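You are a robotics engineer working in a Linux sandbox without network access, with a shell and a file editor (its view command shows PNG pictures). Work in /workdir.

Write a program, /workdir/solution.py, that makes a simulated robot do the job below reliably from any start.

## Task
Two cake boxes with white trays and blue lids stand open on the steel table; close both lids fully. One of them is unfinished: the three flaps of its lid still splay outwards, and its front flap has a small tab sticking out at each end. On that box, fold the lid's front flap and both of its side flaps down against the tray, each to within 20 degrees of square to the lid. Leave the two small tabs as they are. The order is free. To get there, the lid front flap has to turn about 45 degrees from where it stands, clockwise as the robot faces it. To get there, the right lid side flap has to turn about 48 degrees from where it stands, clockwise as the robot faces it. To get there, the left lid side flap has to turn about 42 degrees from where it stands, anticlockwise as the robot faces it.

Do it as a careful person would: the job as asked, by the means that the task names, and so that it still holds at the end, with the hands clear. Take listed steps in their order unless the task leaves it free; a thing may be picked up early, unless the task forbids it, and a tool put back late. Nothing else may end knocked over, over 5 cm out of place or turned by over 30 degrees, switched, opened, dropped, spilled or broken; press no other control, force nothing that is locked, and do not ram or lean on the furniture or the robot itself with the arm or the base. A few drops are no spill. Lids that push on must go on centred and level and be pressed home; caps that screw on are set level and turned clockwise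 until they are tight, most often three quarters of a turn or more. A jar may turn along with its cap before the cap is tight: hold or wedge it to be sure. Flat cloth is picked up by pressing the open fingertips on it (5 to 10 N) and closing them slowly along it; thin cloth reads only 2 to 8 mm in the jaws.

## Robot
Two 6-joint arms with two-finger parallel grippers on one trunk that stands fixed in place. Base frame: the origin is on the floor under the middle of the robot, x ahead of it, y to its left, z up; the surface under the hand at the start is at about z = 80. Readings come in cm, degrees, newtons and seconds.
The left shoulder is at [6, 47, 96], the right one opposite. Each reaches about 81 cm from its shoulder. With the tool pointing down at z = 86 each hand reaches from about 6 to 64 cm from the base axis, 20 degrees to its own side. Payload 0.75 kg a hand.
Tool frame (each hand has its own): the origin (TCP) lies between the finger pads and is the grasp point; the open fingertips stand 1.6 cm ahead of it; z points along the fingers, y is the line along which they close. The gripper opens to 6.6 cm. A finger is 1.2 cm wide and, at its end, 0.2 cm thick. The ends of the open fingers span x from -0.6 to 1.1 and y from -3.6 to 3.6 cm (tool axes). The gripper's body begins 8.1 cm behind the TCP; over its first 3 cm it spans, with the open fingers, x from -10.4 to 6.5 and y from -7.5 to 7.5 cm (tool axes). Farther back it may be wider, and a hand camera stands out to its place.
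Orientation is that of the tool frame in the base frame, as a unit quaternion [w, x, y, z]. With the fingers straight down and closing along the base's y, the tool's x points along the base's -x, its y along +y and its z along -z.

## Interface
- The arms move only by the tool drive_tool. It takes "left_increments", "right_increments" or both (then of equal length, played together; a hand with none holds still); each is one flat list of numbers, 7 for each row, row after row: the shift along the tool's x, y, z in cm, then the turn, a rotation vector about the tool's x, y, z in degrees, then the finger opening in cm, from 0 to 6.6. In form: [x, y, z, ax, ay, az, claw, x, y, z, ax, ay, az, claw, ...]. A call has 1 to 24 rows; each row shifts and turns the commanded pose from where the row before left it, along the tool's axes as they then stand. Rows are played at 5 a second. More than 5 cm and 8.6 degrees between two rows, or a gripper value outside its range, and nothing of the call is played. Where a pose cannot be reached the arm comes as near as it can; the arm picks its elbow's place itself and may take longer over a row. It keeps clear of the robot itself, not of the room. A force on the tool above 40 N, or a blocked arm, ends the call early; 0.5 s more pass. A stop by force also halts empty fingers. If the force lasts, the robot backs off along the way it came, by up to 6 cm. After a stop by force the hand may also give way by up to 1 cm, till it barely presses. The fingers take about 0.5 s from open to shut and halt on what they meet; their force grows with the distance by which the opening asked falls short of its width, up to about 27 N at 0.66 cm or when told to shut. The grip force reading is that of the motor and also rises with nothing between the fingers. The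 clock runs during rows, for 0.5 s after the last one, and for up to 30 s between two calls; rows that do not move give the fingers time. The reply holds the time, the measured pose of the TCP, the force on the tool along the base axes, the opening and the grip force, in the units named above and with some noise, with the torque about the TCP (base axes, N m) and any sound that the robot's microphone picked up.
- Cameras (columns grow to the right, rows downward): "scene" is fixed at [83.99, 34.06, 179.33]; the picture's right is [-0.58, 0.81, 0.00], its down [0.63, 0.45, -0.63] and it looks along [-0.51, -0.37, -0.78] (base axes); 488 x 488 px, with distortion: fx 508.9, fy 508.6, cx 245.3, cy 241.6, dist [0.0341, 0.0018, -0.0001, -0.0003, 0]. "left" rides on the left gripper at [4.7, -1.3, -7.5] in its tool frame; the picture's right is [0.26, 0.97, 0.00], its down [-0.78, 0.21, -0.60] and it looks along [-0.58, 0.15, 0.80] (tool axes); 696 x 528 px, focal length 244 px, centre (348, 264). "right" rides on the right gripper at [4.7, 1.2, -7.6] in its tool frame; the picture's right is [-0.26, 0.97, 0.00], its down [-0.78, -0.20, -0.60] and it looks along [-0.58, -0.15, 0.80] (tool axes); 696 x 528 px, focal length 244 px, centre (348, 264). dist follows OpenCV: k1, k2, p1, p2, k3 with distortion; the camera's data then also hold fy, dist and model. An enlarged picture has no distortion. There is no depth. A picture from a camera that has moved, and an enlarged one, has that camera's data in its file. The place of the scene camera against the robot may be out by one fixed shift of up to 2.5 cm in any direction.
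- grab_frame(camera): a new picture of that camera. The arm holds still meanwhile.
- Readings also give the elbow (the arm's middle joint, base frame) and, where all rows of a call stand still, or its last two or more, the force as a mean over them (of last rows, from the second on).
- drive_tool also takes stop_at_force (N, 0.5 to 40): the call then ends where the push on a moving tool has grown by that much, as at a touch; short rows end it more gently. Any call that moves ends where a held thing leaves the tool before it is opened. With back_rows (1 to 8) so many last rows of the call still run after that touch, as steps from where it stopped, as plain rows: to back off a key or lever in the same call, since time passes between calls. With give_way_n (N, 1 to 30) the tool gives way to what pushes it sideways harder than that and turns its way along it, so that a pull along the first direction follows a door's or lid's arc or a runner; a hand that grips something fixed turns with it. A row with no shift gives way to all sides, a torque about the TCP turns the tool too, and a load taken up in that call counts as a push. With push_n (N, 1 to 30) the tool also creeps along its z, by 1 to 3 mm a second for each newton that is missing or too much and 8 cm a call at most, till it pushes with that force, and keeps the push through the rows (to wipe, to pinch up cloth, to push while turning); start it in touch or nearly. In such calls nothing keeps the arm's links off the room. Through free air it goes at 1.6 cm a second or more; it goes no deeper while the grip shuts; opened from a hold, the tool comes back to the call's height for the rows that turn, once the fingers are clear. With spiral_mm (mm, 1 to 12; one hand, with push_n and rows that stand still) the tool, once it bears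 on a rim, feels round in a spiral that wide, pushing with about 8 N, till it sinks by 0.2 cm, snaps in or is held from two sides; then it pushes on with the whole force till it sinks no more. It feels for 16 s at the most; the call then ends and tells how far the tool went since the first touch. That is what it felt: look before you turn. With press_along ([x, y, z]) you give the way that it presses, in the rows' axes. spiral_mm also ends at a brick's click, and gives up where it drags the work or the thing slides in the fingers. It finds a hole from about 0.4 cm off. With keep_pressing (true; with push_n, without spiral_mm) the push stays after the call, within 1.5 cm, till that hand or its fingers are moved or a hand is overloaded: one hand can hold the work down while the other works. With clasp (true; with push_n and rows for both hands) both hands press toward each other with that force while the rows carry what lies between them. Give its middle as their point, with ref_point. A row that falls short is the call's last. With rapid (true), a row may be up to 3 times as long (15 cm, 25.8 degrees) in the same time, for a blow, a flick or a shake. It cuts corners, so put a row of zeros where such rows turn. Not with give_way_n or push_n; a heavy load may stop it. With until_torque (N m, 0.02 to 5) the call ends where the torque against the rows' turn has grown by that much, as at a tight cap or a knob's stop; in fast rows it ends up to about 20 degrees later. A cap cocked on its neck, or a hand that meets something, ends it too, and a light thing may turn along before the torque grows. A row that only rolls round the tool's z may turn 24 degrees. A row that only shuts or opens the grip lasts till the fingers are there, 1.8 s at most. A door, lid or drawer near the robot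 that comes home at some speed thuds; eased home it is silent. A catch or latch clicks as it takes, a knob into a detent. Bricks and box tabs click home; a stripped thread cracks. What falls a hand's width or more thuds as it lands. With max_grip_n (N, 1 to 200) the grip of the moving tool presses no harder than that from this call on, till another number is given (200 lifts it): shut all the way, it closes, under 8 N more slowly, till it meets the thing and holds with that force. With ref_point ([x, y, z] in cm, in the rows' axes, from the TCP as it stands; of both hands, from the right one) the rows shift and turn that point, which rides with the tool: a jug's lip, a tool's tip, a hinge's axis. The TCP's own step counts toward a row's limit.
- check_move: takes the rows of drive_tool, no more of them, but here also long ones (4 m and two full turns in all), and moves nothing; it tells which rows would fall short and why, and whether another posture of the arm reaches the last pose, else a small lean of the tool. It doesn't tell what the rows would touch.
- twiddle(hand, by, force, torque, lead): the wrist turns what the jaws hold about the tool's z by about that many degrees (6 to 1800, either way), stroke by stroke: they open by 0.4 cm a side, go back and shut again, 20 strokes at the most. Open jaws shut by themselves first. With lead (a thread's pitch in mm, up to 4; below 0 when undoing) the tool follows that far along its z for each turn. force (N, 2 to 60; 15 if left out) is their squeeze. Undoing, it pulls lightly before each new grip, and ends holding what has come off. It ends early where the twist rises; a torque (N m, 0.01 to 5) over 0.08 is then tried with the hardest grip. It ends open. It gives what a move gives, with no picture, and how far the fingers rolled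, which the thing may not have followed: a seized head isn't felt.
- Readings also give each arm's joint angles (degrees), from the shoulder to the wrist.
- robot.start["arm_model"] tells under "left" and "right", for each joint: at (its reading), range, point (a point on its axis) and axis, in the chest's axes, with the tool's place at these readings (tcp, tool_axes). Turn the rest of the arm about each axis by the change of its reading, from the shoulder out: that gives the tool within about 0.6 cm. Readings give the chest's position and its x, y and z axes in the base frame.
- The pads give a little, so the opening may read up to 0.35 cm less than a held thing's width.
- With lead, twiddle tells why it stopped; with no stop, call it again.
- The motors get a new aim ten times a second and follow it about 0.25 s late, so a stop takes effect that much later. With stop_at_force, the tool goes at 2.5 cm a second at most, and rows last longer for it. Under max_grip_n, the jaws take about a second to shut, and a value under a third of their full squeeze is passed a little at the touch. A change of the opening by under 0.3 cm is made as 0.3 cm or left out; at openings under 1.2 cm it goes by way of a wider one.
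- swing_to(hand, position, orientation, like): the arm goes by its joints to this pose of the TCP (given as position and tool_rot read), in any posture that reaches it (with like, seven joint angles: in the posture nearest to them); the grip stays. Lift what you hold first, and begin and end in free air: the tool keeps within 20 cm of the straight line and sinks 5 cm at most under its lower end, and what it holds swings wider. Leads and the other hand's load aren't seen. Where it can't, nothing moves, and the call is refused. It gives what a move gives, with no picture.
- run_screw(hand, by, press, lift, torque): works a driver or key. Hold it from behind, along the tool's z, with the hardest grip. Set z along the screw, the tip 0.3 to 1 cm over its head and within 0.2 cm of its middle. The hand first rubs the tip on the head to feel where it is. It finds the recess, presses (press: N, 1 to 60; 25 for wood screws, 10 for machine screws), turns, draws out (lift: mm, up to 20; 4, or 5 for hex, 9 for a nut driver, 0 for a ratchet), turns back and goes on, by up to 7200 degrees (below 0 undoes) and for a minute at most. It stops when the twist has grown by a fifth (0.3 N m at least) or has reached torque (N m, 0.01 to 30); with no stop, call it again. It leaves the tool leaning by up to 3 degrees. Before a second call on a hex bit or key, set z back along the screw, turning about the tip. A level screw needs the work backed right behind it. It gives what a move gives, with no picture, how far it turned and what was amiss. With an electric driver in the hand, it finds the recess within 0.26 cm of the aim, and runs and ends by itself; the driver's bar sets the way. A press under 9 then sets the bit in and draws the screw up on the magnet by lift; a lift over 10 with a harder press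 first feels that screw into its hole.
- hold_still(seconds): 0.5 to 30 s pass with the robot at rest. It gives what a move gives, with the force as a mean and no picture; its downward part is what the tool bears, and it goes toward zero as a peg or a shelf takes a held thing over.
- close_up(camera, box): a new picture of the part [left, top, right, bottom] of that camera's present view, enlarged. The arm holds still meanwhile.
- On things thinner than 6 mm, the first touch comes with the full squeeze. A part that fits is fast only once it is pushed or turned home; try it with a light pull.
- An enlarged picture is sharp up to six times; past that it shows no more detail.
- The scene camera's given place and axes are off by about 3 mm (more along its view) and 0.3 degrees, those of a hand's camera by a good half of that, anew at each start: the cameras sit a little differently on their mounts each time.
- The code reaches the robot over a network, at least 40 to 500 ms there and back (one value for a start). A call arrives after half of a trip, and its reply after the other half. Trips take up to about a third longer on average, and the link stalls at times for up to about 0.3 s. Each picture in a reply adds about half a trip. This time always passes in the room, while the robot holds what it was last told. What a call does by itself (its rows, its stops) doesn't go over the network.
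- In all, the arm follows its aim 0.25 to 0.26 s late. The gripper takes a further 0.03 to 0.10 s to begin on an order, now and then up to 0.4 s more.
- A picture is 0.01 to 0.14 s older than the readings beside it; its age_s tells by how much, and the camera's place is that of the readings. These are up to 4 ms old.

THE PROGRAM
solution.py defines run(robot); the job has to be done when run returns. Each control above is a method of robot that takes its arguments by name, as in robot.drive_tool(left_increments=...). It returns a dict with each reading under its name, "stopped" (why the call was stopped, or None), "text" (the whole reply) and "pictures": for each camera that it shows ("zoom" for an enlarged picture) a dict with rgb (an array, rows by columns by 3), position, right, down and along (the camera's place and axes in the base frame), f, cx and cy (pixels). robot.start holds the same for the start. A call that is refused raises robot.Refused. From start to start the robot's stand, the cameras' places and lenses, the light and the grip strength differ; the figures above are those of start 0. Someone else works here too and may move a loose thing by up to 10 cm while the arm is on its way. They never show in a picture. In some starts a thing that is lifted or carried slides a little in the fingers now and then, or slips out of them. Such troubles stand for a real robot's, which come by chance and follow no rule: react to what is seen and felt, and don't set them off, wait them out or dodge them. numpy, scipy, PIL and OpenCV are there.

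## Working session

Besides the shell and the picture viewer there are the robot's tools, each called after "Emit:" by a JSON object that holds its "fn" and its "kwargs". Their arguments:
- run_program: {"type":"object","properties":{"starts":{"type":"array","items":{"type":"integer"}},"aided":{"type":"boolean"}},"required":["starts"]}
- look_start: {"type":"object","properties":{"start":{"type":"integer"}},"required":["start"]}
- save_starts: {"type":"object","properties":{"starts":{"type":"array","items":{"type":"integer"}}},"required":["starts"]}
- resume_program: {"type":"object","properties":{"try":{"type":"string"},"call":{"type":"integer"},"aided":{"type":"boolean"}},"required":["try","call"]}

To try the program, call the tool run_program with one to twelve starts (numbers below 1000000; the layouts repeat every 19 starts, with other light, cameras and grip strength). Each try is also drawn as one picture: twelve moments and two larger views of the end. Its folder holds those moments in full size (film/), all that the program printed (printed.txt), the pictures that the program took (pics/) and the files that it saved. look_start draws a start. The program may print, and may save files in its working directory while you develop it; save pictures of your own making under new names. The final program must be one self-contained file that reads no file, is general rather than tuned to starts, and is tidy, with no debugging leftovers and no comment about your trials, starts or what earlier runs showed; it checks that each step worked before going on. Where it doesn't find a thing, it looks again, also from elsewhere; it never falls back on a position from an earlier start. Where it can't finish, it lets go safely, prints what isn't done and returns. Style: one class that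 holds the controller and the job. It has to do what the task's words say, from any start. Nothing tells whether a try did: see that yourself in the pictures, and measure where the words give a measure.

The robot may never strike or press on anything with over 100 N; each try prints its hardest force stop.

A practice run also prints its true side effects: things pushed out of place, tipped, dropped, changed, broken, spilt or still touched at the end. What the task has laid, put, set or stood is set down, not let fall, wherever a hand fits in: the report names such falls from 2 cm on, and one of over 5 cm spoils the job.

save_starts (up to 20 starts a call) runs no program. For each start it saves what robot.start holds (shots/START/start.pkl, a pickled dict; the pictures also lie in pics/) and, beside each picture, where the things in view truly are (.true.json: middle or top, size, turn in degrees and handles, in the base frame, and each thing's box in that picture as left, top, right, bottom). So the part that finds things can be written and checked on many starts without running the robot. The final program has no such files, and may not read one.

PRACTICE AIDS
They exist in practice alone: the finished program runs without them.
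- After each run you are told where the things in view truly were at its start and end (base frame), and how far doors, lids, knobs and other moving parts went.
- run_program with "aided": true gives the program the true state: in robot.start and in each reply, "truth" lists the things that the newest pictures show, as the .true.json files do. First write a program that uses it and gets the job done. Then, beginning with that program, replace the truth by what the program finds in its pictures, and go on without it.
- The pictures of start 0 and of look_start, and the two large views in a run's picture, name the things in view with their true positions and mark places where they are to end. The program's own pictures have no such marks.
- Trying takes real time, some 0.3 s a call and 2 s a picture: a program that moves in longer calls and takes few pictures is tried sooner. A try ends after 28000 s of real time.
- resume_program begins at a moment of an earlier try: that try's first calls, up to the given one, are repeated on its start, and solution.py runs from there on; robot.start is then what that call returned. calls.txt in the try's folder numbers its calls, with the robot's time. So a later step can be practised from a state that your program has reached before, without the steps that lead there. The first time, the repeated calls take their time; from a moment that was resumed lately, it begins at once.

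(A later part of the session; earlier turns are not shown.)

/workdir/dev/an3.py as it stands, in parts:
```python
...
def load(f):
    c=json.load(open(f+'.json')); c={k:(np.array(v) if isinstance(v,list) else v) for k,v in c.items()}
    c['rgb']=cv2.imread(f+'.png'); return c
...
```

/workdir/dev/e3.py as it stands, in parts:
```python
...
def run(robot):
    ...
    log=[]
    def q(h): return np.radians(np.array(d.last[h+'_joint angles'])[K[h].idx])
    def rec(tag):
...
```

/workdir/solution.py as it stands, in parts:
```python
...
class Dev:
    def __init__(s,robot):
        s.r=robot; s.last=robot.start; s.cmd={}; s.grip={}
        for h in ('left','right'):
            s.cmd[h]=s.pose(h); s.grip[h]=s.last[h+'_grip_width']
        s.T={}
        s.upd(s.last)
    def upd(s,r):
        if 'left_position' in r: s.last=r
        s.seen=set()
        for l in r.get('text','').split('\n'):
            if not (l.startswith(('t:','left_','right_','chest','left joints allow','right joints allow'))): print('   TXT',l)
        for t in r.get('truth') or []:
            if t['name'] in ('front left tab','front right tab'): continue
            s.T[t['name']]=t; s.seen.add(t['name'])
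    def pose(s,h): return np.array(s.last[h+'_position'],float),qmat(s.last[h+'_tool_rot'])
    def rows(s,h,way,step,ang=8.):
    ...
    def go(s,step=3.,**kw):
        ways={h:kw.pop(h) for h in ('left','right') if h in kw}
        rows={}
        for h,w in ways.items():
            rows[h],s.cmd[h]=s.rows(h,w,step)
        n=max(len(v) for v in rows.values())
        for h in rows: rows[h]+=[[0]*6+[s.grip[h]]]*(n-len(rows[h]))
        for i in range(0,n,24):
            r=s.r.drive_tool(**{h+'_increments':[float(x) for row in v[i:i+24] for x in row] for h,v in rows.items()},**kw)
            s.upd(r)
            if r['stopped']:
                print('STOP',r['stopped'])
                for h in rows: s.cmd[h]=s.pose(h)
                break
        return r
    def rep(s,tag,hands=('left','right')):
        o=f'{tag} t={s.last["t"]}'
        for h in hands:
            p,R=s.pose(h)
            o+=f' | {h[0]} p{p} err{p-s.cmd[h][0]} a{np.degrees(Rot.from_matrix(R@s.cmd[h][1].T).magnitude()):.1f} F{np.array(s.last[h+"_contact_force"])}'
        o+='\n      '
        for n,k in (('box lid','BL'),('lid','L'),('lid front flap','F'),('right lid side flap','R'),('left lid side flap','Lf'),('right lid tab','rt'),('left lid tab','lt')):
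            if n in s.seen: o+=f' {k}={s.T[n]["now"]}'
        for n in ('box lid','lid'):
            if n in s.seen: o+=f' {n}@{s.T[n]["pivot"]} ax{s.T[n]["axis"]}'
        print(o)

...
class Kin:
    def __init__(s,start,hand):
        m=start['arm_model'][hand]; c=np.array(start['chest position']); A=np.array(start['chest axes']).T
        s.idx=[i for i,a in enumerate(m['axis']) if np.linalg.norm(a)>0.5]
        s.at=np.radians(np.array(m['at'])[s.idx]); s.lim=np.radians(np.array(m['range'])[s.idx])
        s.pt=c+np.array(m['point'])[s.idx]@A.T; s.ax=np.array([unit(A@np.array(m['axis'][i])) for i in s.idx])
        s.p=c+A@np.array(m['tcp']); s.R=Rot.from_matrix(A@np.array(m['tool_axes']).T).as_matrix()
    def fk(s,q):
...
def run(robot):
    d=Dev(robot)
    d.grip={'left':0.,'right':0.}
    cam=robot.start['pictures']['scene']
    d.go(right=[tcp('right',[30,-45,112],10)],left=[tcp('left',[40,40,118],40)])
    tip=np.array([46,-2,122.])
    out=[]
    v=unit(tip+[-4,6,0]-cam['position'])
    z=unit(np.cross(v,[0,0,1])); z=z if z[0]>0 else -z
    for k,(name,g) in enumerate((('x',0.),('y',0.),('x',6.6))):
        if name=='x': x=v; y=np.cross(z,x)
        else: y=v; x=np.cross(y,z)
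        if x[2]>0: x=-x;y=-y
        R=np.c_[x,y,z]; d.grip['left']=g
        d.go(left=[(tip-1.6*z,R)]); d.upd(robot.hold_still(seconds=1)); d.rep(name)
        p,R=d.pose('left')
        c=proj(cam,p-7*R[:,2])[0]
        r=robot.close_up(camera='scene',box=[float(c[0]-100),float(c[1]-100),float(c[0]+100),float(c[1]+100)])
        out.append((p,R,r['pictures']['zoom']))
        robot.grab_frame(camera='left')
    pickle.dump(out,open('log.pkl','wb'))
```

View /workdir/m.png

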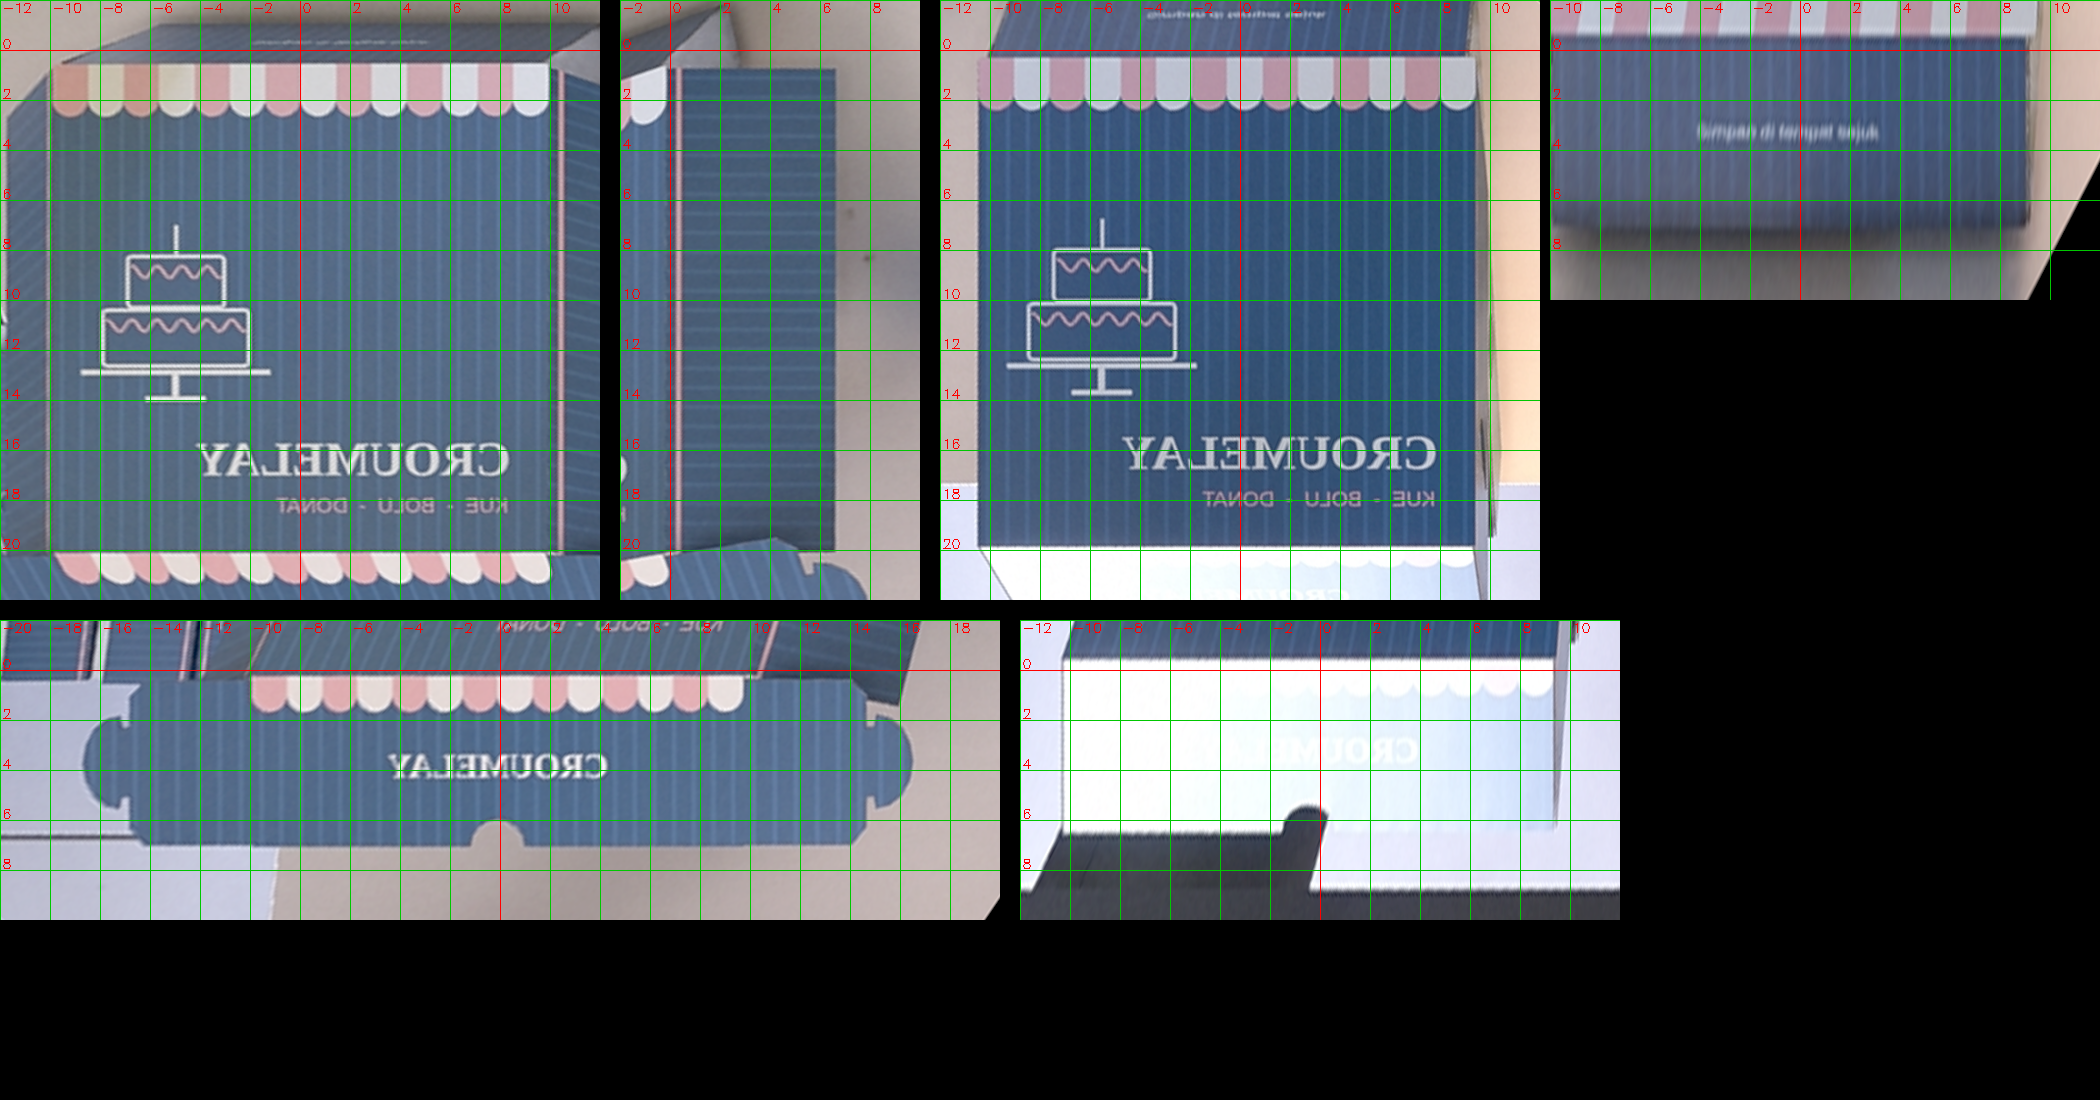

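```bash
cd /workdir; cat > dev/v1.py <<'E'
import numpy as np
import pickle
from scipy.spatial.transform import Rotation
np.set_printoptions(precision=2,suppress=True,linewidth=200)

HANDS = ("left", "right")
UP = np.array([0.0, 0.0, 1.0])
X, Y, YAW, LID, FRONT, LEFT, RIGHT = range(7)
FLAPS = {"left": LEFT, "right": RIGHT, "front": FRONT}
FORMED, SPLAYED = 0, 1
TRAY_HALF, TRAY_HEIGHT = 9.8, 8.0
LID_HALF, LID_LENGTH, FLAP_DEPTH, TAB_REACH = 10.05, 19.9, 6.8, 16.6
TIP = 1.5
DEAD_BAND = np.radians([0.12, 0.88, 0.53, 0.1, 0.3, 0.2])
HAND_BALLS = np.array(
    [[0, 0, -0.3, 0.5], [0, 0, -1.5, 0.9], [0, 0, -3, 1.5], [0, 0, -4.7, 2.2], [0, 0, -6.7, 3.0],
     [4.7, 0, -10, 2.2], [-7, 0, -13, 2.8], [-10, 0, -12.5, 2.8], [-2, 0, -13, 3.2], [0, 0, -17, 3.2], [0, 0, -21.5, 3.5]]
    + [[x, y, -10.3, 2.0] for x in (-2.8, 0.7) for y in (-6, -3, 0, 3, 6)])


def unit(v):
    v = np.asarray(v, float)
    return v / np.linalg.norm(v, axis=-1, keepdims=True)


def turn(v):
    v = np.asarray(v, float)
    return Rotation.from_rotvec(v.reshape(-1, 3)).as_matrix().reshape(v.shape + (3,))


def turn_vector(m):
    return Rotation.from_matrix(m.reshape(-1, 3, 3)).as_rotvec().reshape(m.shape[:-1])


def cos_sin(degrees):
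    return np.cos(np.radians(degrees)), np.sin(np.radians(degrees))


class Trouble(Exception):
    pass


class BoxCloser:
    def __init__(self, robot):
        self.robot = robot
        self.readings = robot.start
        self.table = 80.0
        self.boxes = np.zeros((2, 7))
        self.arms = {hand: self.arm_model(hand) for hand in HANDS}
        self.aim = {hand: self.read_pose(hand) for hand in HANDS}
        self.sag = {hand: np.zeros(6) for hand in HANDS}
        self.sense = {hand: np.zeros(6) for hand in HANDS}
        self.opening = {hand: robot.start[hand + "_grip_width"] for hand in HANDS}
        self.T = {}
        self.data = []
        self.truth(robot.start)

    # ---- dev
    def truth(self, r):
        self.seen = set()
        for t in r.get('truth') or []:
            self.T[t['name']] = t; self.seen.add(t['name'])

    def true_boxes(self):
        T = self.T; B = np.zeros((2, 7))
        for k, n in enumerate(('box lid', 'lid')):
            t = T[n]; ax = np.array(t['axis']) * (1 if k == 0 else -1)
            yaw = np.degrees(np.arctan2(-ax[0], ax[1]))
            if k == 0 and 'cake box' in self.seen: yaw = T['cake box']['yaw'] + 90
            if k == 1 and 'right lid side flap' in self.seen and 'left lid side flap' in self.seen:
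                d = np.array(T['left lid side flap']['pivot']) - T['right lid side flap']['pivot']
                yaw = (yaw + np.degrees(np.arctan2(-d[0], d[1]))) / 2
            c, s = cos_sin(yaw)
            B[k, :3] = t['pivot'][0] - TRAY_HALF * c, t['pivot'][1] - TRAY_HALF * s, yaw
        B[0, 3:] = T['box lid']['now'], 90, 90, 90
        B[1, 3:] = 89.1 - T['lid']['now'], T['lid front flap']['now'], T['left lid side flap']['now'], T.get('right lid side flap', {'now': 42})['now']
        return B

    def rep(self, tag, hand=None, goal=None):
        B = self.true_boxes()
        o = f"{tag} t={self.readings['t']} A{B[0, :4]} B{B[1]} tabs {self.T['left lid tab']['now']} {self.T['right lid tab']['now']}"
        for n in ('back wall flap', 'left wall flap'):
            if n in self.seen: o += f" {n[0]}w {self.T[n]['now']}"
        if hand:
            p = self.read_pose(hand)[0]
            o += f" {hand[0]} tip {p} F {np.array(self.readings[hand + '_contact_force'])}"
            if goal is not None: o += f" err {p - self.forward(hand, goal)[0]}"
        print(o)

    def record(self, tag, cams):
        pics = {}
        for c in cams:
            if c == 'zoom':
                cam = self.robot.start['pictures']['scene']
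                P = np.concatenate([self.corners(k, self.boxes[k]) for k in (0, 1)])
                d = P - cam['position']; z = d @ cam['along']
                uv = np.c_[cam['cx'] + cam['f'] * (d @ cam['right']) / z, cam['cy'] + cam['f'] * (d @ cam['down']) / z]
                lo = np.clip(uv.min(0) - 25, 0, 488); hi = np.clip(uv.max(0) + 25, 0, 488)
                r = self.robot.close_up(camera='scene', box=[float(v) for v in np.r_[lo, hi]])
            else:
                r = self.robot.grab_frame(camera=c)
            pics[c] = r['pictures'][c]
        self.data.append(dict(tag=tag, pics=pics, true=self.true_boxes(), readings={k: v for k, v in self.readings.items() if k not in ('pictures',)}, opening=dict(self.opening)))
        pickle.dump((self.robot.start, self.data), open('data.pkl', 'wb'))

    # ---- kinematics
    def arm_model(self, hand):
        model = self.robot.start["arm_model"][hand]
        chest = np.array(self.readings["chest position"])
        axes = np.array(self.readings["chest axes"])
        used = np.linalg.norm(model["axis"], axis=1) > 0.5
        tool = turn(turn_vector((np.array(model["tool_axes"]) @ axes).T))
        return {"used": used, "at": np.radians(model["at"])[used], "range": np.radians(model["range"])[used],
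                "point": chest + np.array(model["point"])[used] @ axes,
                "axis": unit(np.array(model["axis"])[used] @ axes),
                "tool": tool, "tip": chest + np.array(model["tcp"]) @ axes + TIP * tool[:, 2]}

    def forward(self, hand, joints):
        arm = self.arms[hand]
        rot = np.broadcast_to(np.eye(3), joints.shape[:-1] + (3, 3))
        shift = np.zeros(joints.shape[:-1] + (3,))
        points, axes = [], []
        for j, (point, axis) in enumerate(zip(arm["point"], arm["axis"])):
            points.append(rot @ point + shift)
            axes.append(rot @ axis)
            rot = rot @ turn((joints[..., j, None] - arm["at"][j]) * axis)
            shift = points[-1] - rot @ point
        return rot @ arm["tip"] + shift, rot @ arm["tool"], np.stack(points, -2), np.stack(axes, -2)

    def inverse(self, hand, tip, tool, seed, rounds=25):
        arm = self.arms[hand]
        joints = np.broadcast_to(seed, tip.shape[:-1] + (6,)).copy()
        for _ in range(rounds):
            at, rot, points, axes = self.forward(hand, joints)
            error = np.concatenate([tip - at, 20 * turn_vector(tool @ rot.swapaxes(-1, -2))], -1)
            if np.abs(error).max() < 0.005:
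                break
            slope = np.concatenate([np.cross(axes, at[..., None, :] - points), 20 * axes], -1)
            step = np.linalg.solve(slope @ slope.swapaxes(-1, -2) + np.eye(6), slope @ error[..., None])[..., 0]
            step /= np.maximum(1, np.abs(step).max(-1, keepdims=True) / 0.4)
            joints = np.clip(joints + step, *arm["range"].T)
        return joints, np.linalg.norm(error, axis=-1)

    def read_pose(self, hand):
        w, x, y, z = self.readings[hand + "_tool_rot"]
        tool = Rotation.from_quat([x, y, z, w]).as_matrix()
        return np.array(self.readings[hand + "_position"]) + TIP * tool[:, 2], tool

    def read_joints(self, hand):
        seed = np.radians(self.readings[hand + "_joint angles"])[self.arms[hand]["used"]]
        return self.inverse(hand, *self.read_pose(hand), seed)[0]

    def balls(self, hand, joints):
        tip, tool, points, _ = self.forward(hand, joints)
        on_hand = tip[..., None, :] + HAND_BALLS[:, :3] @ tool.swapaxes(-1, -2)
        share = np.linspace(0.15, 1, 7)[:, None]
        on_forearm = points[..., 4:5, :] * (1 - share) + points[..., 2:3, :] * share
        return np.concatenate([on_hand, on_forearm], -2), np.r_[HAND_BALLS[:, 3], np.full(7, 4.0)]

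    # ---- motion
    def fill(self, hand, path, step):
        filled = [path[0][None]]
        for a, b in zip(path, path[1:]):
            tip, tool, _, _ = self.forward(hand, np.linspace(a, b, 5))
            length = np.linalg.norm(np.diff(tip, axis=0), axis=1).max()
            angle = np.linalg.norm(turn_vector(tool[1:] @ tool[:-1].swapaxes(1, 2)), axis=1).max()
            count = int(4 * max(length / step, np.degrees(angle) / 4.5)) + 1
            filled.append(np.linspace(a, b, count + 1)[1:])
        return np.concatenate(filled)

    def drive(self, hand, path, step=2.5, free=True):
        start = self.read_joints(hand)
        joints = self.fill(hand, [start, *path], step)
        rows, aims = [], []
        tip, tool = self.aim[hand]
        for before, after in zip(joints, joints[1:]):
            self.sense[hand] = np.clip(self.sense[hand] + (after - before) / np.radians(0.1), -1, 1)
            goal = after + self.sag[hand] + DEAD_BAND * self.sense[hand]
            new_tip, new_tool, _, _ = self.forward(hand, goal)
            shift = tool.T @ (new_tip - TIP * new_tool[:, 2] - tip + TIP * tool[:, 2])
            twist = turn_vector(tool.T @ new_tool)
            parts = int(max(np.linalg.norm(shift) / 4.8, np.degrees(np.linalg.norm(twist)) / 8.3)) + 1
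            for part in range(parts):
                rows.append([*(turn(twist * part / parts).T @ shift / parts), *np.degrees(twist / parts), self.opening[hand]])
            tip, tool = new_tip, new_tool
        self.aim[hand] = tip, tool
        for first in range(0, len(rows), 24):
            flat = [float(v) for row in rows[first:first + 24] for v in row]
            reply = self.robot.drive_tool(**{hand + "_increments": flat})
            self.readings = reply
            self.truth(reply)
            for l in reply['text'].split('\n'):
                if not l.startswith(('t:', 'left_', 'right_', 'chest', 'left joints allow', 'right joints allow')): print('   TXT', l)
            if reply["stopped"] or "out of reach" in reply["text"]:
                self.aim[hand] = self.read_pose(hand)
                self.sag[hand], self.sense[hand] = np.zeros(6), np.zeros(6)
                raise Trouble(f"the {hand} arm was stopped: {reply['stopped']}")
        if free:
            self.sag[hand] = self.sag[hand] + 0.8 * (joints[-1] - self.read_joints(hand))

    def settle(self, hand, goal):
        for _ in range(3):
            if np.linalg.norm(self.read_pose(hand)[0] - self.forward(hand, goal)[0]) < 0.25:
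                break
            self.drive(hand, [goal])

    # ---- box model
    def panels(self, kind, box):
        """Rows: origin, along hinge, away from hinge, outward normal; sizes: half width, depth."""
        c, s = cos_sin(box[YAW])
        back, left = np.array([c, s, 0]), np.array([-s, c, 0])
        foot = np.array([box[X], box[Y], self.table])
        hinge = foot + TRAY_HALF * back + TRAY_HEIGHT * UP
        c, s = cos_sin(box[LID])
        ahead, top = -c * back + s * UP, s * back + c * UP
        middle = hinge + LID_LENGTH / 2 * ahead
        frames, sizes = [[hinge, left, ahead, top]], [[LID_HALF, LID_LENGTH]]
        for angle, out, along, reach, half in (
                (box[FRONT], ahead, left, LID_LENGTH / 2, TAB_REACH if kind == SPLAYED else LID_HALF),
                (box[LEFT], left, ahead, LID_HALF, LID_LENGTH / 2 - 0.2),
                (box[RIGHT], -left, ahead, LID_HALF, LID_LENGTH / 2 - 0.2)):
            c, s = cos_sin(angle)
            frames.append([middle + reach * out, along, c * out - s * top, s * out + c * top])
            sizes.append([half, FLAP_DEPTH])
        for out in (back, -back, left, -left):
            frames.append([foot + TRAY_HALF * out, np.cross(UP, out), UP, out])
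            sizes.append([TRAY_HALF, TRAY_HEIGHT])
        return np.array(frames), np.array(sizes)

    def corners(self, kind, box):
        frames, sizes = self.panels(kind, box)
        return np.concatenate([frames[:, 0] + a * sizes[:, :1] * frames[:, 1] + b * sizes[:, 1:] * frames[:, 2]
                               for a in (-1, 1) for b in (0, 1)])

    def box_distance(self, kind, box, points):
        nearest = np.full(points.shape[:-1], np.inf)
        for frame, (half, depth) in zip(*self.panels(kind, box)):
            local = (points - frame[0]) @ frame[1:].T
            gap = local - np.clip(local, [-half, 0, 0], [half, depth, 0])
            nearest = np.minimum(nearest, np.linalg.norm(gap, axis=-1))
        return nearest

    # ---- planning
    def clearance(self, hand, joints, kinds=(FORMED, SPLAYED), others=None):
        centres, radii = self.balls(hand, joints)
        gap = centres[..., 2] - self.table
        for kind in kinds:
            gap = np.minimum(gap, self.box_distance(kind, self.boxes[kind], centres))
        other = HANDS[hand == "left"]
        other_centres, other_radii = self.balls(other, self.read_joints(other)[None] if others is None else others)
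        for posture in other_centres:
            for centre, radius in zip(posture, other_radii):
                gap = np.minimum(gap, np.linalg.norm(centres - centre, axis=-1) - radius - 1.5)
        return (gap - radii).min(-1)

    def tool_frames(self, hand, tips, directions, rolls):
        side = np.cross(UP, tips - self.arms[hand]["point"][1])
        y = unit(side - directions * np.sum(side * directions, -1, keepdims=True))
        return np.stack([np.cross(y, directions), y, directions], -1) @ turn(np.radians(rolls)[..., None] * UP)

    def reach(self, hand, tips, tools):
        arm = self.arms[hand]
        wrist = tips - 21.5 * tools[..., 2] - arm["point"][1]
        now = arm["point"][4] - arm["point"][1]
        swing = (np.arctan2(wrist[..., 1], wrist[..., 0]) - np.arctan2(now[1], now[0])) * arm["axis"][0, 2]
        seed = np.zeros(tips.shape[:-1] + (6,)) + np.radians([0, 10, 85, 0, 60, 0])
        seed[..., 0] = arm["at"][0] + swing
        joints, error = self.inverse(hand, tips, tools, seed)
        spare = np.degrees(np.minimum(joints - arm["range"][:, 0], arm["range"][:, 1] - joints)).min(-1)
        angles = np.degrees(joints)
        good = (error < 0.1) & (spare > 4) & (angles[..., 2] > 28) & (angles[..., 4] > 12) & (np.abs(angles[..., 3]) < 100)
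        return joints, good

    def choose(self, hand, tips, directions, rolls, cost, kind=None, states=(), others=None):
        """tips: options x waypoints x 3."""
        tools = self.tool_frames(hand, tips[:, -1], directions, rolls)
        tools = np.broadcast_to(tools[:, None], tips.shape + (3,))
        joints, good = self.reach(hand, tips, tools)
        good = good.all(1)
        if not good.any():
            raise Trouble(f"the {hand} hand cannot reach")
        joints, cost = joints[good], cost[good]
        room = self.clearance(hand, joints, [k for k in (FORMED, SPLAYED) if k != kind], others).min(1)
        cost = cost + 2 * np.maximum(0, 3 - room) + 0.05 * np.maximum(0, 50 - np.degrees(joints[..., 2]).min(1))
        own = np.zeros(len(joints))
        if kind is not None:
            centres, radii = self.balls(hand, joints)
            wanted = np.r_[-9, -9, -9, 0.3, 1.0, np.full(len(radii) - 5, 2.5)]
            for i, state in enumerate(states):
                own = np.maximum(own, (wanted + radii - self.box_distance(kind, state, centres[:, i])).max(1))
        cost = cost + 2 * own
        best = np.argmin(cost)
        print('   choose', hand, 'n', good.sum(), 'cost %.2f room %.2f own %.2f' % (cost[best], room[best], own[best]), 'dir', directions[good][best], 'roll', rolls[good][best], 'tip', tips[good][best, -1], 'q', np.degrees(joints[best, -1]))
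        if room[best] < 0.3:
            raise Trouble(f"there is no room for the {hand} hand")
        return joints[best]

    def travel(self, hand, goal):
        start = self.read_joints(hand)
        ends = self.clearance(hand, np.array([start, goal]))
        share = np.linspace(0, 1, 25)
        wanted = np.minimum(4.0, np.minimum(ends[0] + 20 * share, ends[1] + 20 * (1 - share)) - 0.3)
        rng = np.random.default_rng(0)
        scale = np.linspace(0, 1, 300)[:, None, None] * np.radians([25, 30, 30, 0, 30, 0])
        bends = rng.normal(size=(300, 2, 6)) * scale
        weights = np.stack([np.sin(np.pi * share), 0.5 * np.sin(2 * np.pi * share)], 1)
        paths = start + share[:, None] * (goal - start) + weights @ bends
        low, high = self.arms[hand]["range"].T
        low, high = low + np.radians([3, 3, 22, 3, 112, 3]), high - np.radians(3)
        legal = ((paths >= np.minimum(low, np.minimum(start, goal)) - 1e-6) & (paths <= np.maximum(high, np.maximum(start, goal)) + 1e-6)).all((1, 2))
        paths = paths[legal]
        lack = np.maximum(0, wanted - self.clearance(hand, paths)).max(1)
        length = np.linalg.norm(np.diff(paths, axis=1), axis=2).sum(1)
        best = np.argmin(10 * lack + length)
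        print('   travel', hand, 'ends', ends, 'lack %.2f' % lack[best], 'best', best, 'of', len(paths))
        if lack[best] > 2:
            raise Trouble(f"no clear way for the {hand} hand")
        steps = max(1, int(np.ceil(25 / (1 + np.degrees(length[best]) / 6))))
        self.drive(hand, list(paths[best][::-steps][::-1]), step=4.0)

    @staticmethod
    def grid(*values):
        return [v.ravel().astype(float) for v in np.meshgrid(*values)]

    def pointing(self, hand, target, tilt, swing):
        away = target - self.arms[hand]["point"][1]
        c, s = cos_sin(np.degrees(np.arctan2(away[..., 1], away[..., 0])) + swing)
        down, out = cos_sin(tilt)
        return np.stack([out * c, out * s, -down], -1)

    def view_pose(self, hand, target, bearing):
        heading, tilt, distance = self.grid(np.arange(-60, 61, 15), [25, 35, 45, 55], [20, 25, 30])
        cost = (heading / 25) ** 2 + ((tilt - 45) / 20) ** 2 + ((distance - 27) / 8) ** 2
        c, s = cos_sin(bearing + heading)
        down, out = cos_sin(tilt)
        directions = np.stack([out * c, out * s, -down], -1)
        tips = target - distance[:, None] * directions
        return self.choose(hand, tips[:, None], directions, np.zeros(len(tips)), cost)[0]

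    def go_view(self, hand, kind, bearing):
        box = self.boxes[kind]
        goal = self.view_pose(hand, np.array([box[X], box[Y], self.table + TRAY_HEIGHT]), box[YAW] + bearing)
        self.opening[hand] = 6.6
        self.travel(hand, goal)

    def plan_lid(self, hand, kind):
        box = self.boxes[kind]
        side, radius, tilt, swing = self.grid([-6, -3, 0, 3, 6], [14, 16], [0, 10, 20, 30, 40, 50], [-30, 0, 30])
        cost = (side / 8) ** 2 + (16 - radius) / 8 + ((tilt - 10) / 40) ** 2 + (swing / 60) ** 2
        angles = np.linspace(box[LID], 0, int(box[LID] / 10) + 2)
        states, tips = [], []
        for angle, lift, rise in [(box[LID], 4, 3), (box[LID], 1.5, 0)] + [(a, 0.2, 0) for a in angles] + [(0, -0.8, 0), (0, 7, 0)]:
            states.append(np.r_[box[:LID], angle, box[FRONT:]])
            origin, along, ahead, top = self.panels(kind, states[-1])[0][0]
            tips.append(origin + side[:, None] * along + radius[:, None] * ahead + lift * top + rise * UP)
        tips = np.stack(tips, 1)
        return self.choose(hand, tips, self.pointing(hand, tips[:, 2], tilt, swing), 0 * tilt, cost, kind, states)

    def plan_fold(self, hand, flap):
        box = self.boxes[SPLAYED]
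        places = [-6, -3, 3, 6] if flap == FRONT else [-4, -2, 0, 2, 4, 6]
        place, lean, skew, roll = self.grid(places, [27, 33, 40], [-30, -20, -10, 0, 10, 20, 30], [-60, -30, 0, 30, 60])
        cost = (place / 8) ** 2 + ((lean - 38) / 15) ** 2 + (skew / 40) ** 2 + (roll / 90) ** 2
        angles = np.linspace(box[flap], 90, int((90 - box[flap]) / 12) + 2)
        states, tips = [], []
        for angle, lift, rise in [(box[flap], 3, 6), (box[flap], 2, 0)] + [(a, 0.3, 0) for a in angles] + [(90, -0.3, 0), (90, 3, 0), (90, 5, 9)]:
            states.append(box.copy())
            states[-1][flap] = angle
            origin, along, away, out = self.panels(SPLAYED, states[-1])[0][flap - LID]
            tips.append(origin + place[:, None] * along + 4.7 * away + lift * out + rise * UP)
        directions = unit(-UP - np.tan(np.radians(lean))[:, None] * out + np.tan(np.radians(skew))[:, None] * along)
        return self.choose(hand, np.stack(tips, 1), directions, roll, cost, SPLAYED, states, self.home(HANDS[hand == "left"])[None])

    def plan_hold(self, hand, others):
        box = self.boxes[SPLAYED]
        side, radius, tilt, swing = self.grid([-6, -3, 0, 3, 6], [7, 10, 13, 16], [10, 20, 30, 40, 50], [-30, 0, 30])
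        cost = (side / 8) ** 2 + ((radius - 12) / 8) ** 2 + ((tilt - 15) / 40) ** 2 + (swing / 60) ** 2
        origin, along, ahead, top = self.panels(SPLAYED, np.r_[box[:LID], 0, box[FRONT:]])[0][0]
        tips = np.stack([origin + side[:, None] * along + radius[:, None] * ahead + lift * top for lift in (6, 1.5, -1.0)], 1)
        return self.choose(hand, tips, self.pointing(hand, tips[:, -1], tilt, swing), 0 * tilt, cost, SPLAYED, [box] * 3, others)

    def home(self, hand):
        return np.radians([0, -25, 95, 0, 75, 0])

    # ---- job
    def look(self, tag, cams):
        self.record(tag, cams)
        self.boxes = self.true_boxes()
        self.rep('look ' + tag)

    def close_lid(self, hand, kind):
        path = self.plan_lid(hand, kind)
        self.opening[hand] = 0.0
        self.travel(hand, path[0])
        self.settle(hand, path[0])
        self.rep('pre', hand, path[0])
        self.record('prelid', ['zoom', hand])
        for i, q in enumerate(path[1:-1]):
            self.drive(hand, [q], 1.0, free=i < len(path) - 4)
            self.rep('lid', hand, q)
        self.drive(hand, [path[-1]], 1.5)
        self.rep('up', hand, path[-1])

    def fold(self, hand, flap):
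        holder = HANDS[hand == "left"]
        path = self.plan_fold(hand, flap)
        hold = self.plan_hold(holder, np.r_[path[[0, 1, -3, -1]], self.read_joints(hand)[None]])
        self.opening[hand] = self.opening[holder] = 0.0
        self.travel(holder, hold[0])
        self.travel(hand, path[0])
        self.record('prefold', ['zoom', hand])
        self.drive(holder, [hold[1]], 1.5)
        self.settle(holder, hold[1])
        self.rep('hold1', holder, hold[1])
        self.drive(holder, [hold[2]], 0.6, free=False)
        self.rep('hold2', holder, hold[2])
        self.drive(hand, [path[1]], 1.5)
        self.settle(hand, path[1])
        self.rep('pre', hand, path[1])
        for i, q in enumerate(path[2:-2]):
            self.drive(hand, [q], 0.6, free=i < len(path) - 6)
            self.rep('fold', hand, q)
        self.drive(hand, [path[-2]], 1.0)
        self.rep('out', hand, path[-2])
        self.drive(hand, [path[-1]], 2.0)
        self.rep('hold3', holder, hold[2])
        self.drive(holder, [hold[0]], 1.5)
        self.rep('off', holder, hold[0])

    def run(self):
        self.boxes = self.true_boxes()
        self.go_view("left", FORMED, -50)
        self.go_view("right", SPLAYED, 45)
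        self.look('survey', ['zoom', 'left', 'right'])
        self.close_lid("left", FORMED)
        self.boxes = self.true_boxes()
        self.go_view("left", FORMED, -50)
        self.look('lidA', ['zoom', 'left'])
        self.close_lid("right", SPLAYED)
        self.boxes = self.true_boxes()
        self.go_view("right", SPLAYED, 45)
        self.go_view("left", SPLAYED, -55)
        self.look('lidB', ['zoom', 'left', 'right'])
        for name, hand in (("left", "left"), ("right", "right"), ("front", "right")):
            self.fold(hand, FLAPS[name])
            self.boxes = self.true_boxes()
            self.go_view("right", SPLAYED, 45)
            self.go_view("left", SPLAYED, -55)
            self.look(name, ['zoom', 'left', 'right'])
        self.truth(self.robot.hold_still(seconds=10))
        self.rep('end')


def run(robot):
    BoxCloser(robot).run()
E
cp dev/v1.py solution.py
cat > dev/fake.py <<'E'
# kinematic stand-in for the robot, for checking the planner offline
import pickle,json,sys,time,numpy as np
from scipy.spatial.transform import Rotation
class Fake:
    class Refused(Exception): pass
    def __init__(s,n):
        s.start=pickle.load(open(f'/workdir/shots/{n}/start.pkl','rb'))
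        s.start['truth']=sum([json.load(open(f'/workdir/shots/{n}/pics/000_{c}.true.json'))['things'] for c in ('scene','left','right')],[])
        s.r=dict(s.start); s.job=None; s.calls=0
    def drive_tool(s,**k):
        s.r=dict(s.r); s.calls+=1
        for h in ('left','right'):
            if h+'_increments' not in k: continue
            rows=np.array(k[h+'_increments']).reshape(-1,7)
            assert len(rows)<=24
            p=np.array(s.r[h+'_position']); w,x,y,z=s.r[h+'_tool_rot']; R=Rotation.from_quat([x,y,z,w])
            arm=s.job.arms[h]; q=np.radians(s.r[h+'_joint angles'])[arm['used']]
            for r in rows:
                assert np.linalg.norm(r[:3])<5 and np.linalg.norm(r[3:6])<8.6
                p=p+R.apply(r[:3]); R=R*Rotation.from_rotvec(r[3:6],degrees=True)
                q,e=s.job.inverse(h,p+1.5*R.as_matrix()[:,2],R.as_matrix(),q)
                if e>0.3: print('FAKE short',e,np.degrees(q))
            x,y,z,w=R.as_quat(); s.r[h+'_position']=list(p); s.r[h+'_tool_rot']=[w,x,y,z]
            a=np.zeros(7); a[arm['used']]=np.degrees(q); s.r[h+'_joint angles']=list(a); s.r[h+'_grip_width']=rows[-1,6]
            s.r['t']+=len(rows)*0.2+0.8
        return s.r
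    def hold_still(s,**k): return s.r
E
cat > dev/t1.py <<'E'
import sys,time; sys.path.insert(0,'dev')
from fake import *
import v1
f=Fake(int(sys.argv[1])); j=v1.BoxCloser(f); f.job=j
j.record=lambda *a:None
B=j.true_boxes(); j.true_boxes=lambda:B.copy()
j.rep=lambda *a:None
cl=j.close_lid; fo=j.fold
def c(h,k): cl(h,k); B[k,3]=0
def g(h,k): fo(h,k); B[1,k]=90
j.close_lid=c; j.fold=g
t=time.time(); j.run(); print(time.time()-t,f.calls,f.r['t'])
E
for s in 0 2; do python3 dev/t1.py $s; done
```

```text
   choose left n 108 cost 0.06 room 7.21 own 0.00 dir [ 0.45 -0.54 -0.71] roll 0.0 tip [ 29.64  32.54 105.68] q [ 11.52 -42.38 134.89  32.79  54.3  -36.66]
   travel left ends [18.78  7.21] lack 0.00 best 0 of 291
   choose right n 88 cost 0.06 room 6.61 own 0.00 dir [ 0.5   0.5  -0.71] roll 0.0 tip [ 44.4  -25.5  105.68] q [ 21.26 -10.81 111.82  26.48  39.65 -27.04]
   travel right ends [19.25  6.61] lack 0.00 best 0 of 291
   choose left n 143 cost 0.24 room 7.00 own 0.00 dir [ 0. -0. -1.] roll 0.0 tip [34.8 22.  95. ] q [ 40.97   6.68 100.06   0.    73.31  -0.04]
   travel left ends [7.42 5.17] lack 0.00 best 0 of 286
   choose left n 108 cost 0.06 room 17.81 own 0.00 dir [ 0.45 -0.54 -0.71] roll 0.0 tip [ 29.64  32.54 105.68] q [ 11.52 -42.38 134.89  32.79  54.3  -36.66]
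   travel left ends [ 8.28 17.81] lack 0.00 best 0 of 293
   choose right n 83 cost 0.64 room 6.96 own 0.00 dir [ 0.23  0.45 -0.87] roll 0.0 tip [ 50.7 -16.   95. ] q [ 28.31  21.12  84.84  21.52  50.72 -20.07]
   travel right ends [6.97 6.1 ] lack 0.00 best 0 of 288
   choose right n 88 cost 0.06 room 17.57 own 0.00 dir [ 0.5   0.5  -0.71] roll 0.0 tip [ 44.4  -25.5  105.68] q [ 21.26 -10.81 111.82  26.48  39.65 -27.04]
   travel right ends [ 8.69 17.57] lack 0.00 best 0 of 282
   choose left n 30 cost 0.06 room 17.39 own 0.00 dir [ 0.41 -0.58 -0.71] roll 0.0 tip [ 46.76   1.48 105.68] q [45.91 20.49 71.73  9.32 43.57 -8.43]
   travel left ends [17.47 17.39] lack 0.00 best 0 of 286
   choose left n 180 cost 4.39 room 2.47 own 0.59 dir [ 0.4  -0.59 -0.7 ] roll -60.0 tip [60.75  2.05 92.3 ] q [35.06 48.91 48.54 22.3  41.1  39.58]
   choose right n 237 cost 0.03 room 4.89 own 0.00 dir [ 0.28  0.2  -0.94] roll 0.0 tip [ 53.7 -13.   87. ] q [35.49 36.7  71.39 -0.   51.95 -0.05]
   travel right ends [17.28  5.78] lack 0.00 best 0 of 285
   travel left ends [5.95 6.74] lack 0.00 best 0 of 259
   choose right n 88 cost 0.06 room 17.57 own 0.00 dir [ 0.5   0.5  -0.71] roll 0.0 tip [ 44.4  -25.5  105.68] q [ 21.26 -10.81 111.82  26.48  39.65 -27.04]
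   travel right ends [ 6.19 17.57] lack 0.00 best 0 of 286
   choose left n 30 cost 0.06 room 17.39 own 0.00 dir [ 0.41 -0.58 -0.71] roll 0.0 tip [ 46.76   1.48 105.68] q [45.91 20.49 71.73  9.32 43.57 -8.43]
   travel left ends [ 6.99 17.39] lack 0.00 best 0 of 262
   choose right n 530 cost 0.02 room 3.03 own 0.00 dir [-0.    0.64 -0.77] roll 0.0 tip [ 56.75 -28.05  92.3 ] q [  5.79  35.24  70.86  41.66  74.09 -32.24]
   choose left n 12 cost 2.08 room 6.73 own 0.29 dir [ 0.41 -0.5  -0.77] roll 0.0 tip [50.7 -7.  87. ] q [50.39 51.04 52.04 -0.   36.97 -0.04]
   travel left ends [16.75  5.73] lack 0.00 best 0 of 263
   travel right ends [14.51  7.26] lack 0.00 best 0 of 290
   choose right n 88 cost 0.06 room 14.47 own 0.00 dir [ 0.5   0.5  -0.71] roll 0.0 tip [ 44.4  -25.5  105.68] q [ 21.26 -10.81 111.82  26.48  39.65 -27.04]
   travel right ends [ 6.95 14.47] lack 0.00 best 0 of 289
   choose left n 30 cost 0.06 room 17.39 own 0.00 dir [ 0.41 -0.58 -0.71] roll 0.0 tip [ 46.76   1.48 105.68] q [45.91 20.49 71.73  9.32 43.57 -8.43]
   travel left ends [ 7.63 17.39] lack 0.00 best 0 of 261
   choose right n 345 cost 0.16 room 3.03 own 0.00 dir [ 0.64  0.   -0.77] roll 0.0 tip [ 41.8 -16.   92.3] q [ 54.66  12.28 108.37 -48.12  44.75  52.  ]
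   choose left n 12 cost 7.11 room 1.57 own 0.89 dir [ 0.15 -0.75 -0.64] roll 0.0 tip [53.7 -7.  87. ] q [ 40.45  59.43  40.8   41.93  45.01 -38.87]
   travel left ends [17.06  5.69] lack 0.00 best 0 of 236
   travel right ends [17.13  5.97] lack 0.00 best 0 of 278
   choose right n 88 cost 0.06 room 17.57 own 0.00 dir [ 0.5   0.5  -0.71] roll 0.0 tip [ 44.4  -25.5  105.68] q [ 21.26 -10.81 111.82  26.48  39.65 -27.04]
   travel right ends [ 4.6  17.57] lack 0.00 best 0 of 277
   choose left n 30 cost 0.06 room 17.39 own 0.00 dir [ 0.41 -0.58 -0.71] roll 0.0 tip [ 46.76   1.48 105.68] q [45.91 20.49 71.73  9.32 43.57 -8.43]
   travel left ends [ 7.59 17.39] lack 0.00 best 0 of 248
7.802029371261597 99 174.99999999999997
   choose left n 103 cost 0.06 room 7.21 own 0.00 dir [ 0.45 -0.54 -0.71] roll 0.0 tip [ 24.64  42.54 105.68] q [-38.95 -48.6  137.49  44.96  90.05 -60.82]
   travel left ends [6.66 7.21] lack 0.00 best 0 of 264
   choose right n 84 cost 0.06 room 6.61 own 0.00 dir [ 0.5   0.5  -0.71] roll 0.0 tip [ 39.4  -15.5  105.68] q [ 42.48  -8.79 109.7    3.18  34.19  -3.27]
   travel right ends [17.97  6.61] lack 0.00 best 0 of 286
   choose left n 154 cost 0.06 room 6.70 own 0.00 dir [ 0. -0. -1.] roll 0.0 tip [29.8 29.  95. ] q [ 37.05  -8.25 117.83   0.    70.45  -0.05]
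   travel left ends [7.21 5.17] lack 0.00 best 13 of 276
   choose left n 103 cost 0.06 room 17.81 own 0.00 dir [ 0.45 -0.54 -0.71] roll 0.0 tip [ 24.64  42.54 105.68] q [-38.95 -48.6  137.49  44.96  90.05 -60.82]
   travel left ends [ 8.07 17.81] lack 0.00 best 0 of 288
   choose right n 65 cost 0.85 room 6.96 own 0.23 dir [ 0.36  0.35 -0.87] roll 0.0 tip [45.7 -6.  95. ] q [46.42 23.31 81.32 -1.9  45.44  1.73]
   travel right ends [7.   6.07] lack 0.00 best 0 of 283
   choose right n 84 cost 0.06 room 17.57 own 0.00 dir [ 0.5   0.5  -0.71] roll 0.0 tip [ 39.4  -15.5  105.68] q [ 42.48  -8.79 109.7    3.18  34.19  -3.27]
   travel right ends [ 8.79 17.57] lack 0.00 best 0 of 275
   choose left n 68 cost 0.06 room 17.39 own 0.00 dir [ 0.41 -0.58 -0.71] roll 0.0 tip [ 41.76  11.48 105.68] q [ 40.43   0.1   99.7   17.01  37.39 -16.85]
   travel left ends [17.45 17.39] lack 0.00 best 0 of 290
   choose left n 495 cost 0.19 room 3.03 own 0.00 dir [-0.   -0.64 -0.77] roll 30.0 tip [53.75 12.05 92.3 ] q [ 23.86  37.88  66.11  40.78  64.06 -64.4 ]
   choose right n 206 cost 0.16 room 4.23 own 0.00 dir [ 0.35  0.36 -0.87] roll 0.0 tip [48.7 -3.  87. ] q [45.85 36.58 74.77 -0.   38.68 -0.04]
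   travel right ends [17.27  5.76] lack 0.00 best 0 of 275
   travel left ends [7.71 6.81] lack 0.00 best 0 of 282
   choose right n 84 cost 0.06 room 17.57 own 0.00 dir [ 0.5   0.5  -0.71] roll 0.0 tip [ 39.4  -15.5  105.68] q [ 42.48  -8.79 109.7    3.18  34.19  -3.27]
   travel right ends [ 6.18 17.57] lack 0.00 best 0 of 278
   choose left n 68 cost 0.06 room 17.39 own 0.00 dir [ 0.41 -0.58 -0.71] roll 0.0 tip [ 41.76  11.48 105.68] q [ 40.43   0.1   99.7   17.01  37.39 -16.85]
   travel left ends [ 6.72 17.39] lack 0.00 best 0 of 284
   choose right n 545 cost 0.02 room 3.03 own 0.00 dir [-0.    0.64 -0.77] roll 0.0 tip [ 51.75 -18.05  92.3 ] q [ 18.32  29.75  80.38  43.17  63.07 -39.28]
   choose left n 141 cost 0.25 room 5.92 own 0.00 dir [ 0.32 -0.38 -0.87] roll 0.0 tip [48.7 -3.  87. ] q [49.47 46.3  56.81  0.   46.92 -0.05]
   travel left ends [16.83  5.76] lack 0.00 best 0 of 277
   travel right ends [7.59 7.26] lack 0.00 best 0 of 283
   choose right n 84 cost 0.06 room 7.38 own 0.00 dir [ 0.5   0.5  -0.71] roll 0.0 tip [ 39.4  -15.5  105.68] q [ 42.48  -8.79 109.7    3.18  34.19  -3.27]
   travel right ends [6.86 7.38] lack 0.00 best 0 of 283
   choose left n 68 cost 0.06 room 17.39 own 0.00 dir [ 0.41 -0.58 -0.71] roll 0.0 tip [ 41.76  11.48 105.68] q [ 40.43   0.1   99.7   17.01  37.39 -16.85]
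   travel left ends [ 7.47 17.39] lack 0.00 best 0 of 275
   choose right n 345 cost 0.16 room 3.03 own 0.00 dir [ 0.64  0.   -0.77] roll 0.0 tip [36.8 -6.  92.3] q [ 67.46  22.89  91.85 -45.02  57.04  44.55]
   choose left n 141 cost 1.59 room 3.39 own 0.00 dir [ 0.2  -0.61 -0.77] roll 0.0 tip [54.7  3.  87. ] q [ 34.74  45.59  62.41  34.31  43.74 -32.74]
   travel left ends [17.01  5.73] lack 0.00 best 0 of 277
   travel right ends [17.12  7.04] lack 0.00 best 0 of 281
   choose right n 84 cost 0.06 room 17.57 own 0.00 dir [ 0.5   0.5  -0.71] roll 0.0 tip [ 39.4  -15.5  105.68] q [ 42.48  -8.79 109.7    3.18  34.19  -3.27]
   travel right ends [ 6.67 17.57] lack 0.00 best 0 of 281
   choose left n 68 cost 0.06 room 17.39 own 0.00 dir [ 0.41 -0.58 -0.71] roll 0.0 tip [ 41.76  11.48 105.68] q [ 40.43   0.1   99.7   17.01  37.39 -16.85]
   travel left ends [ 6.15 17.39] lack 0.00 best 0 of 278
8.101016998291016 100 181.80000000000004
```

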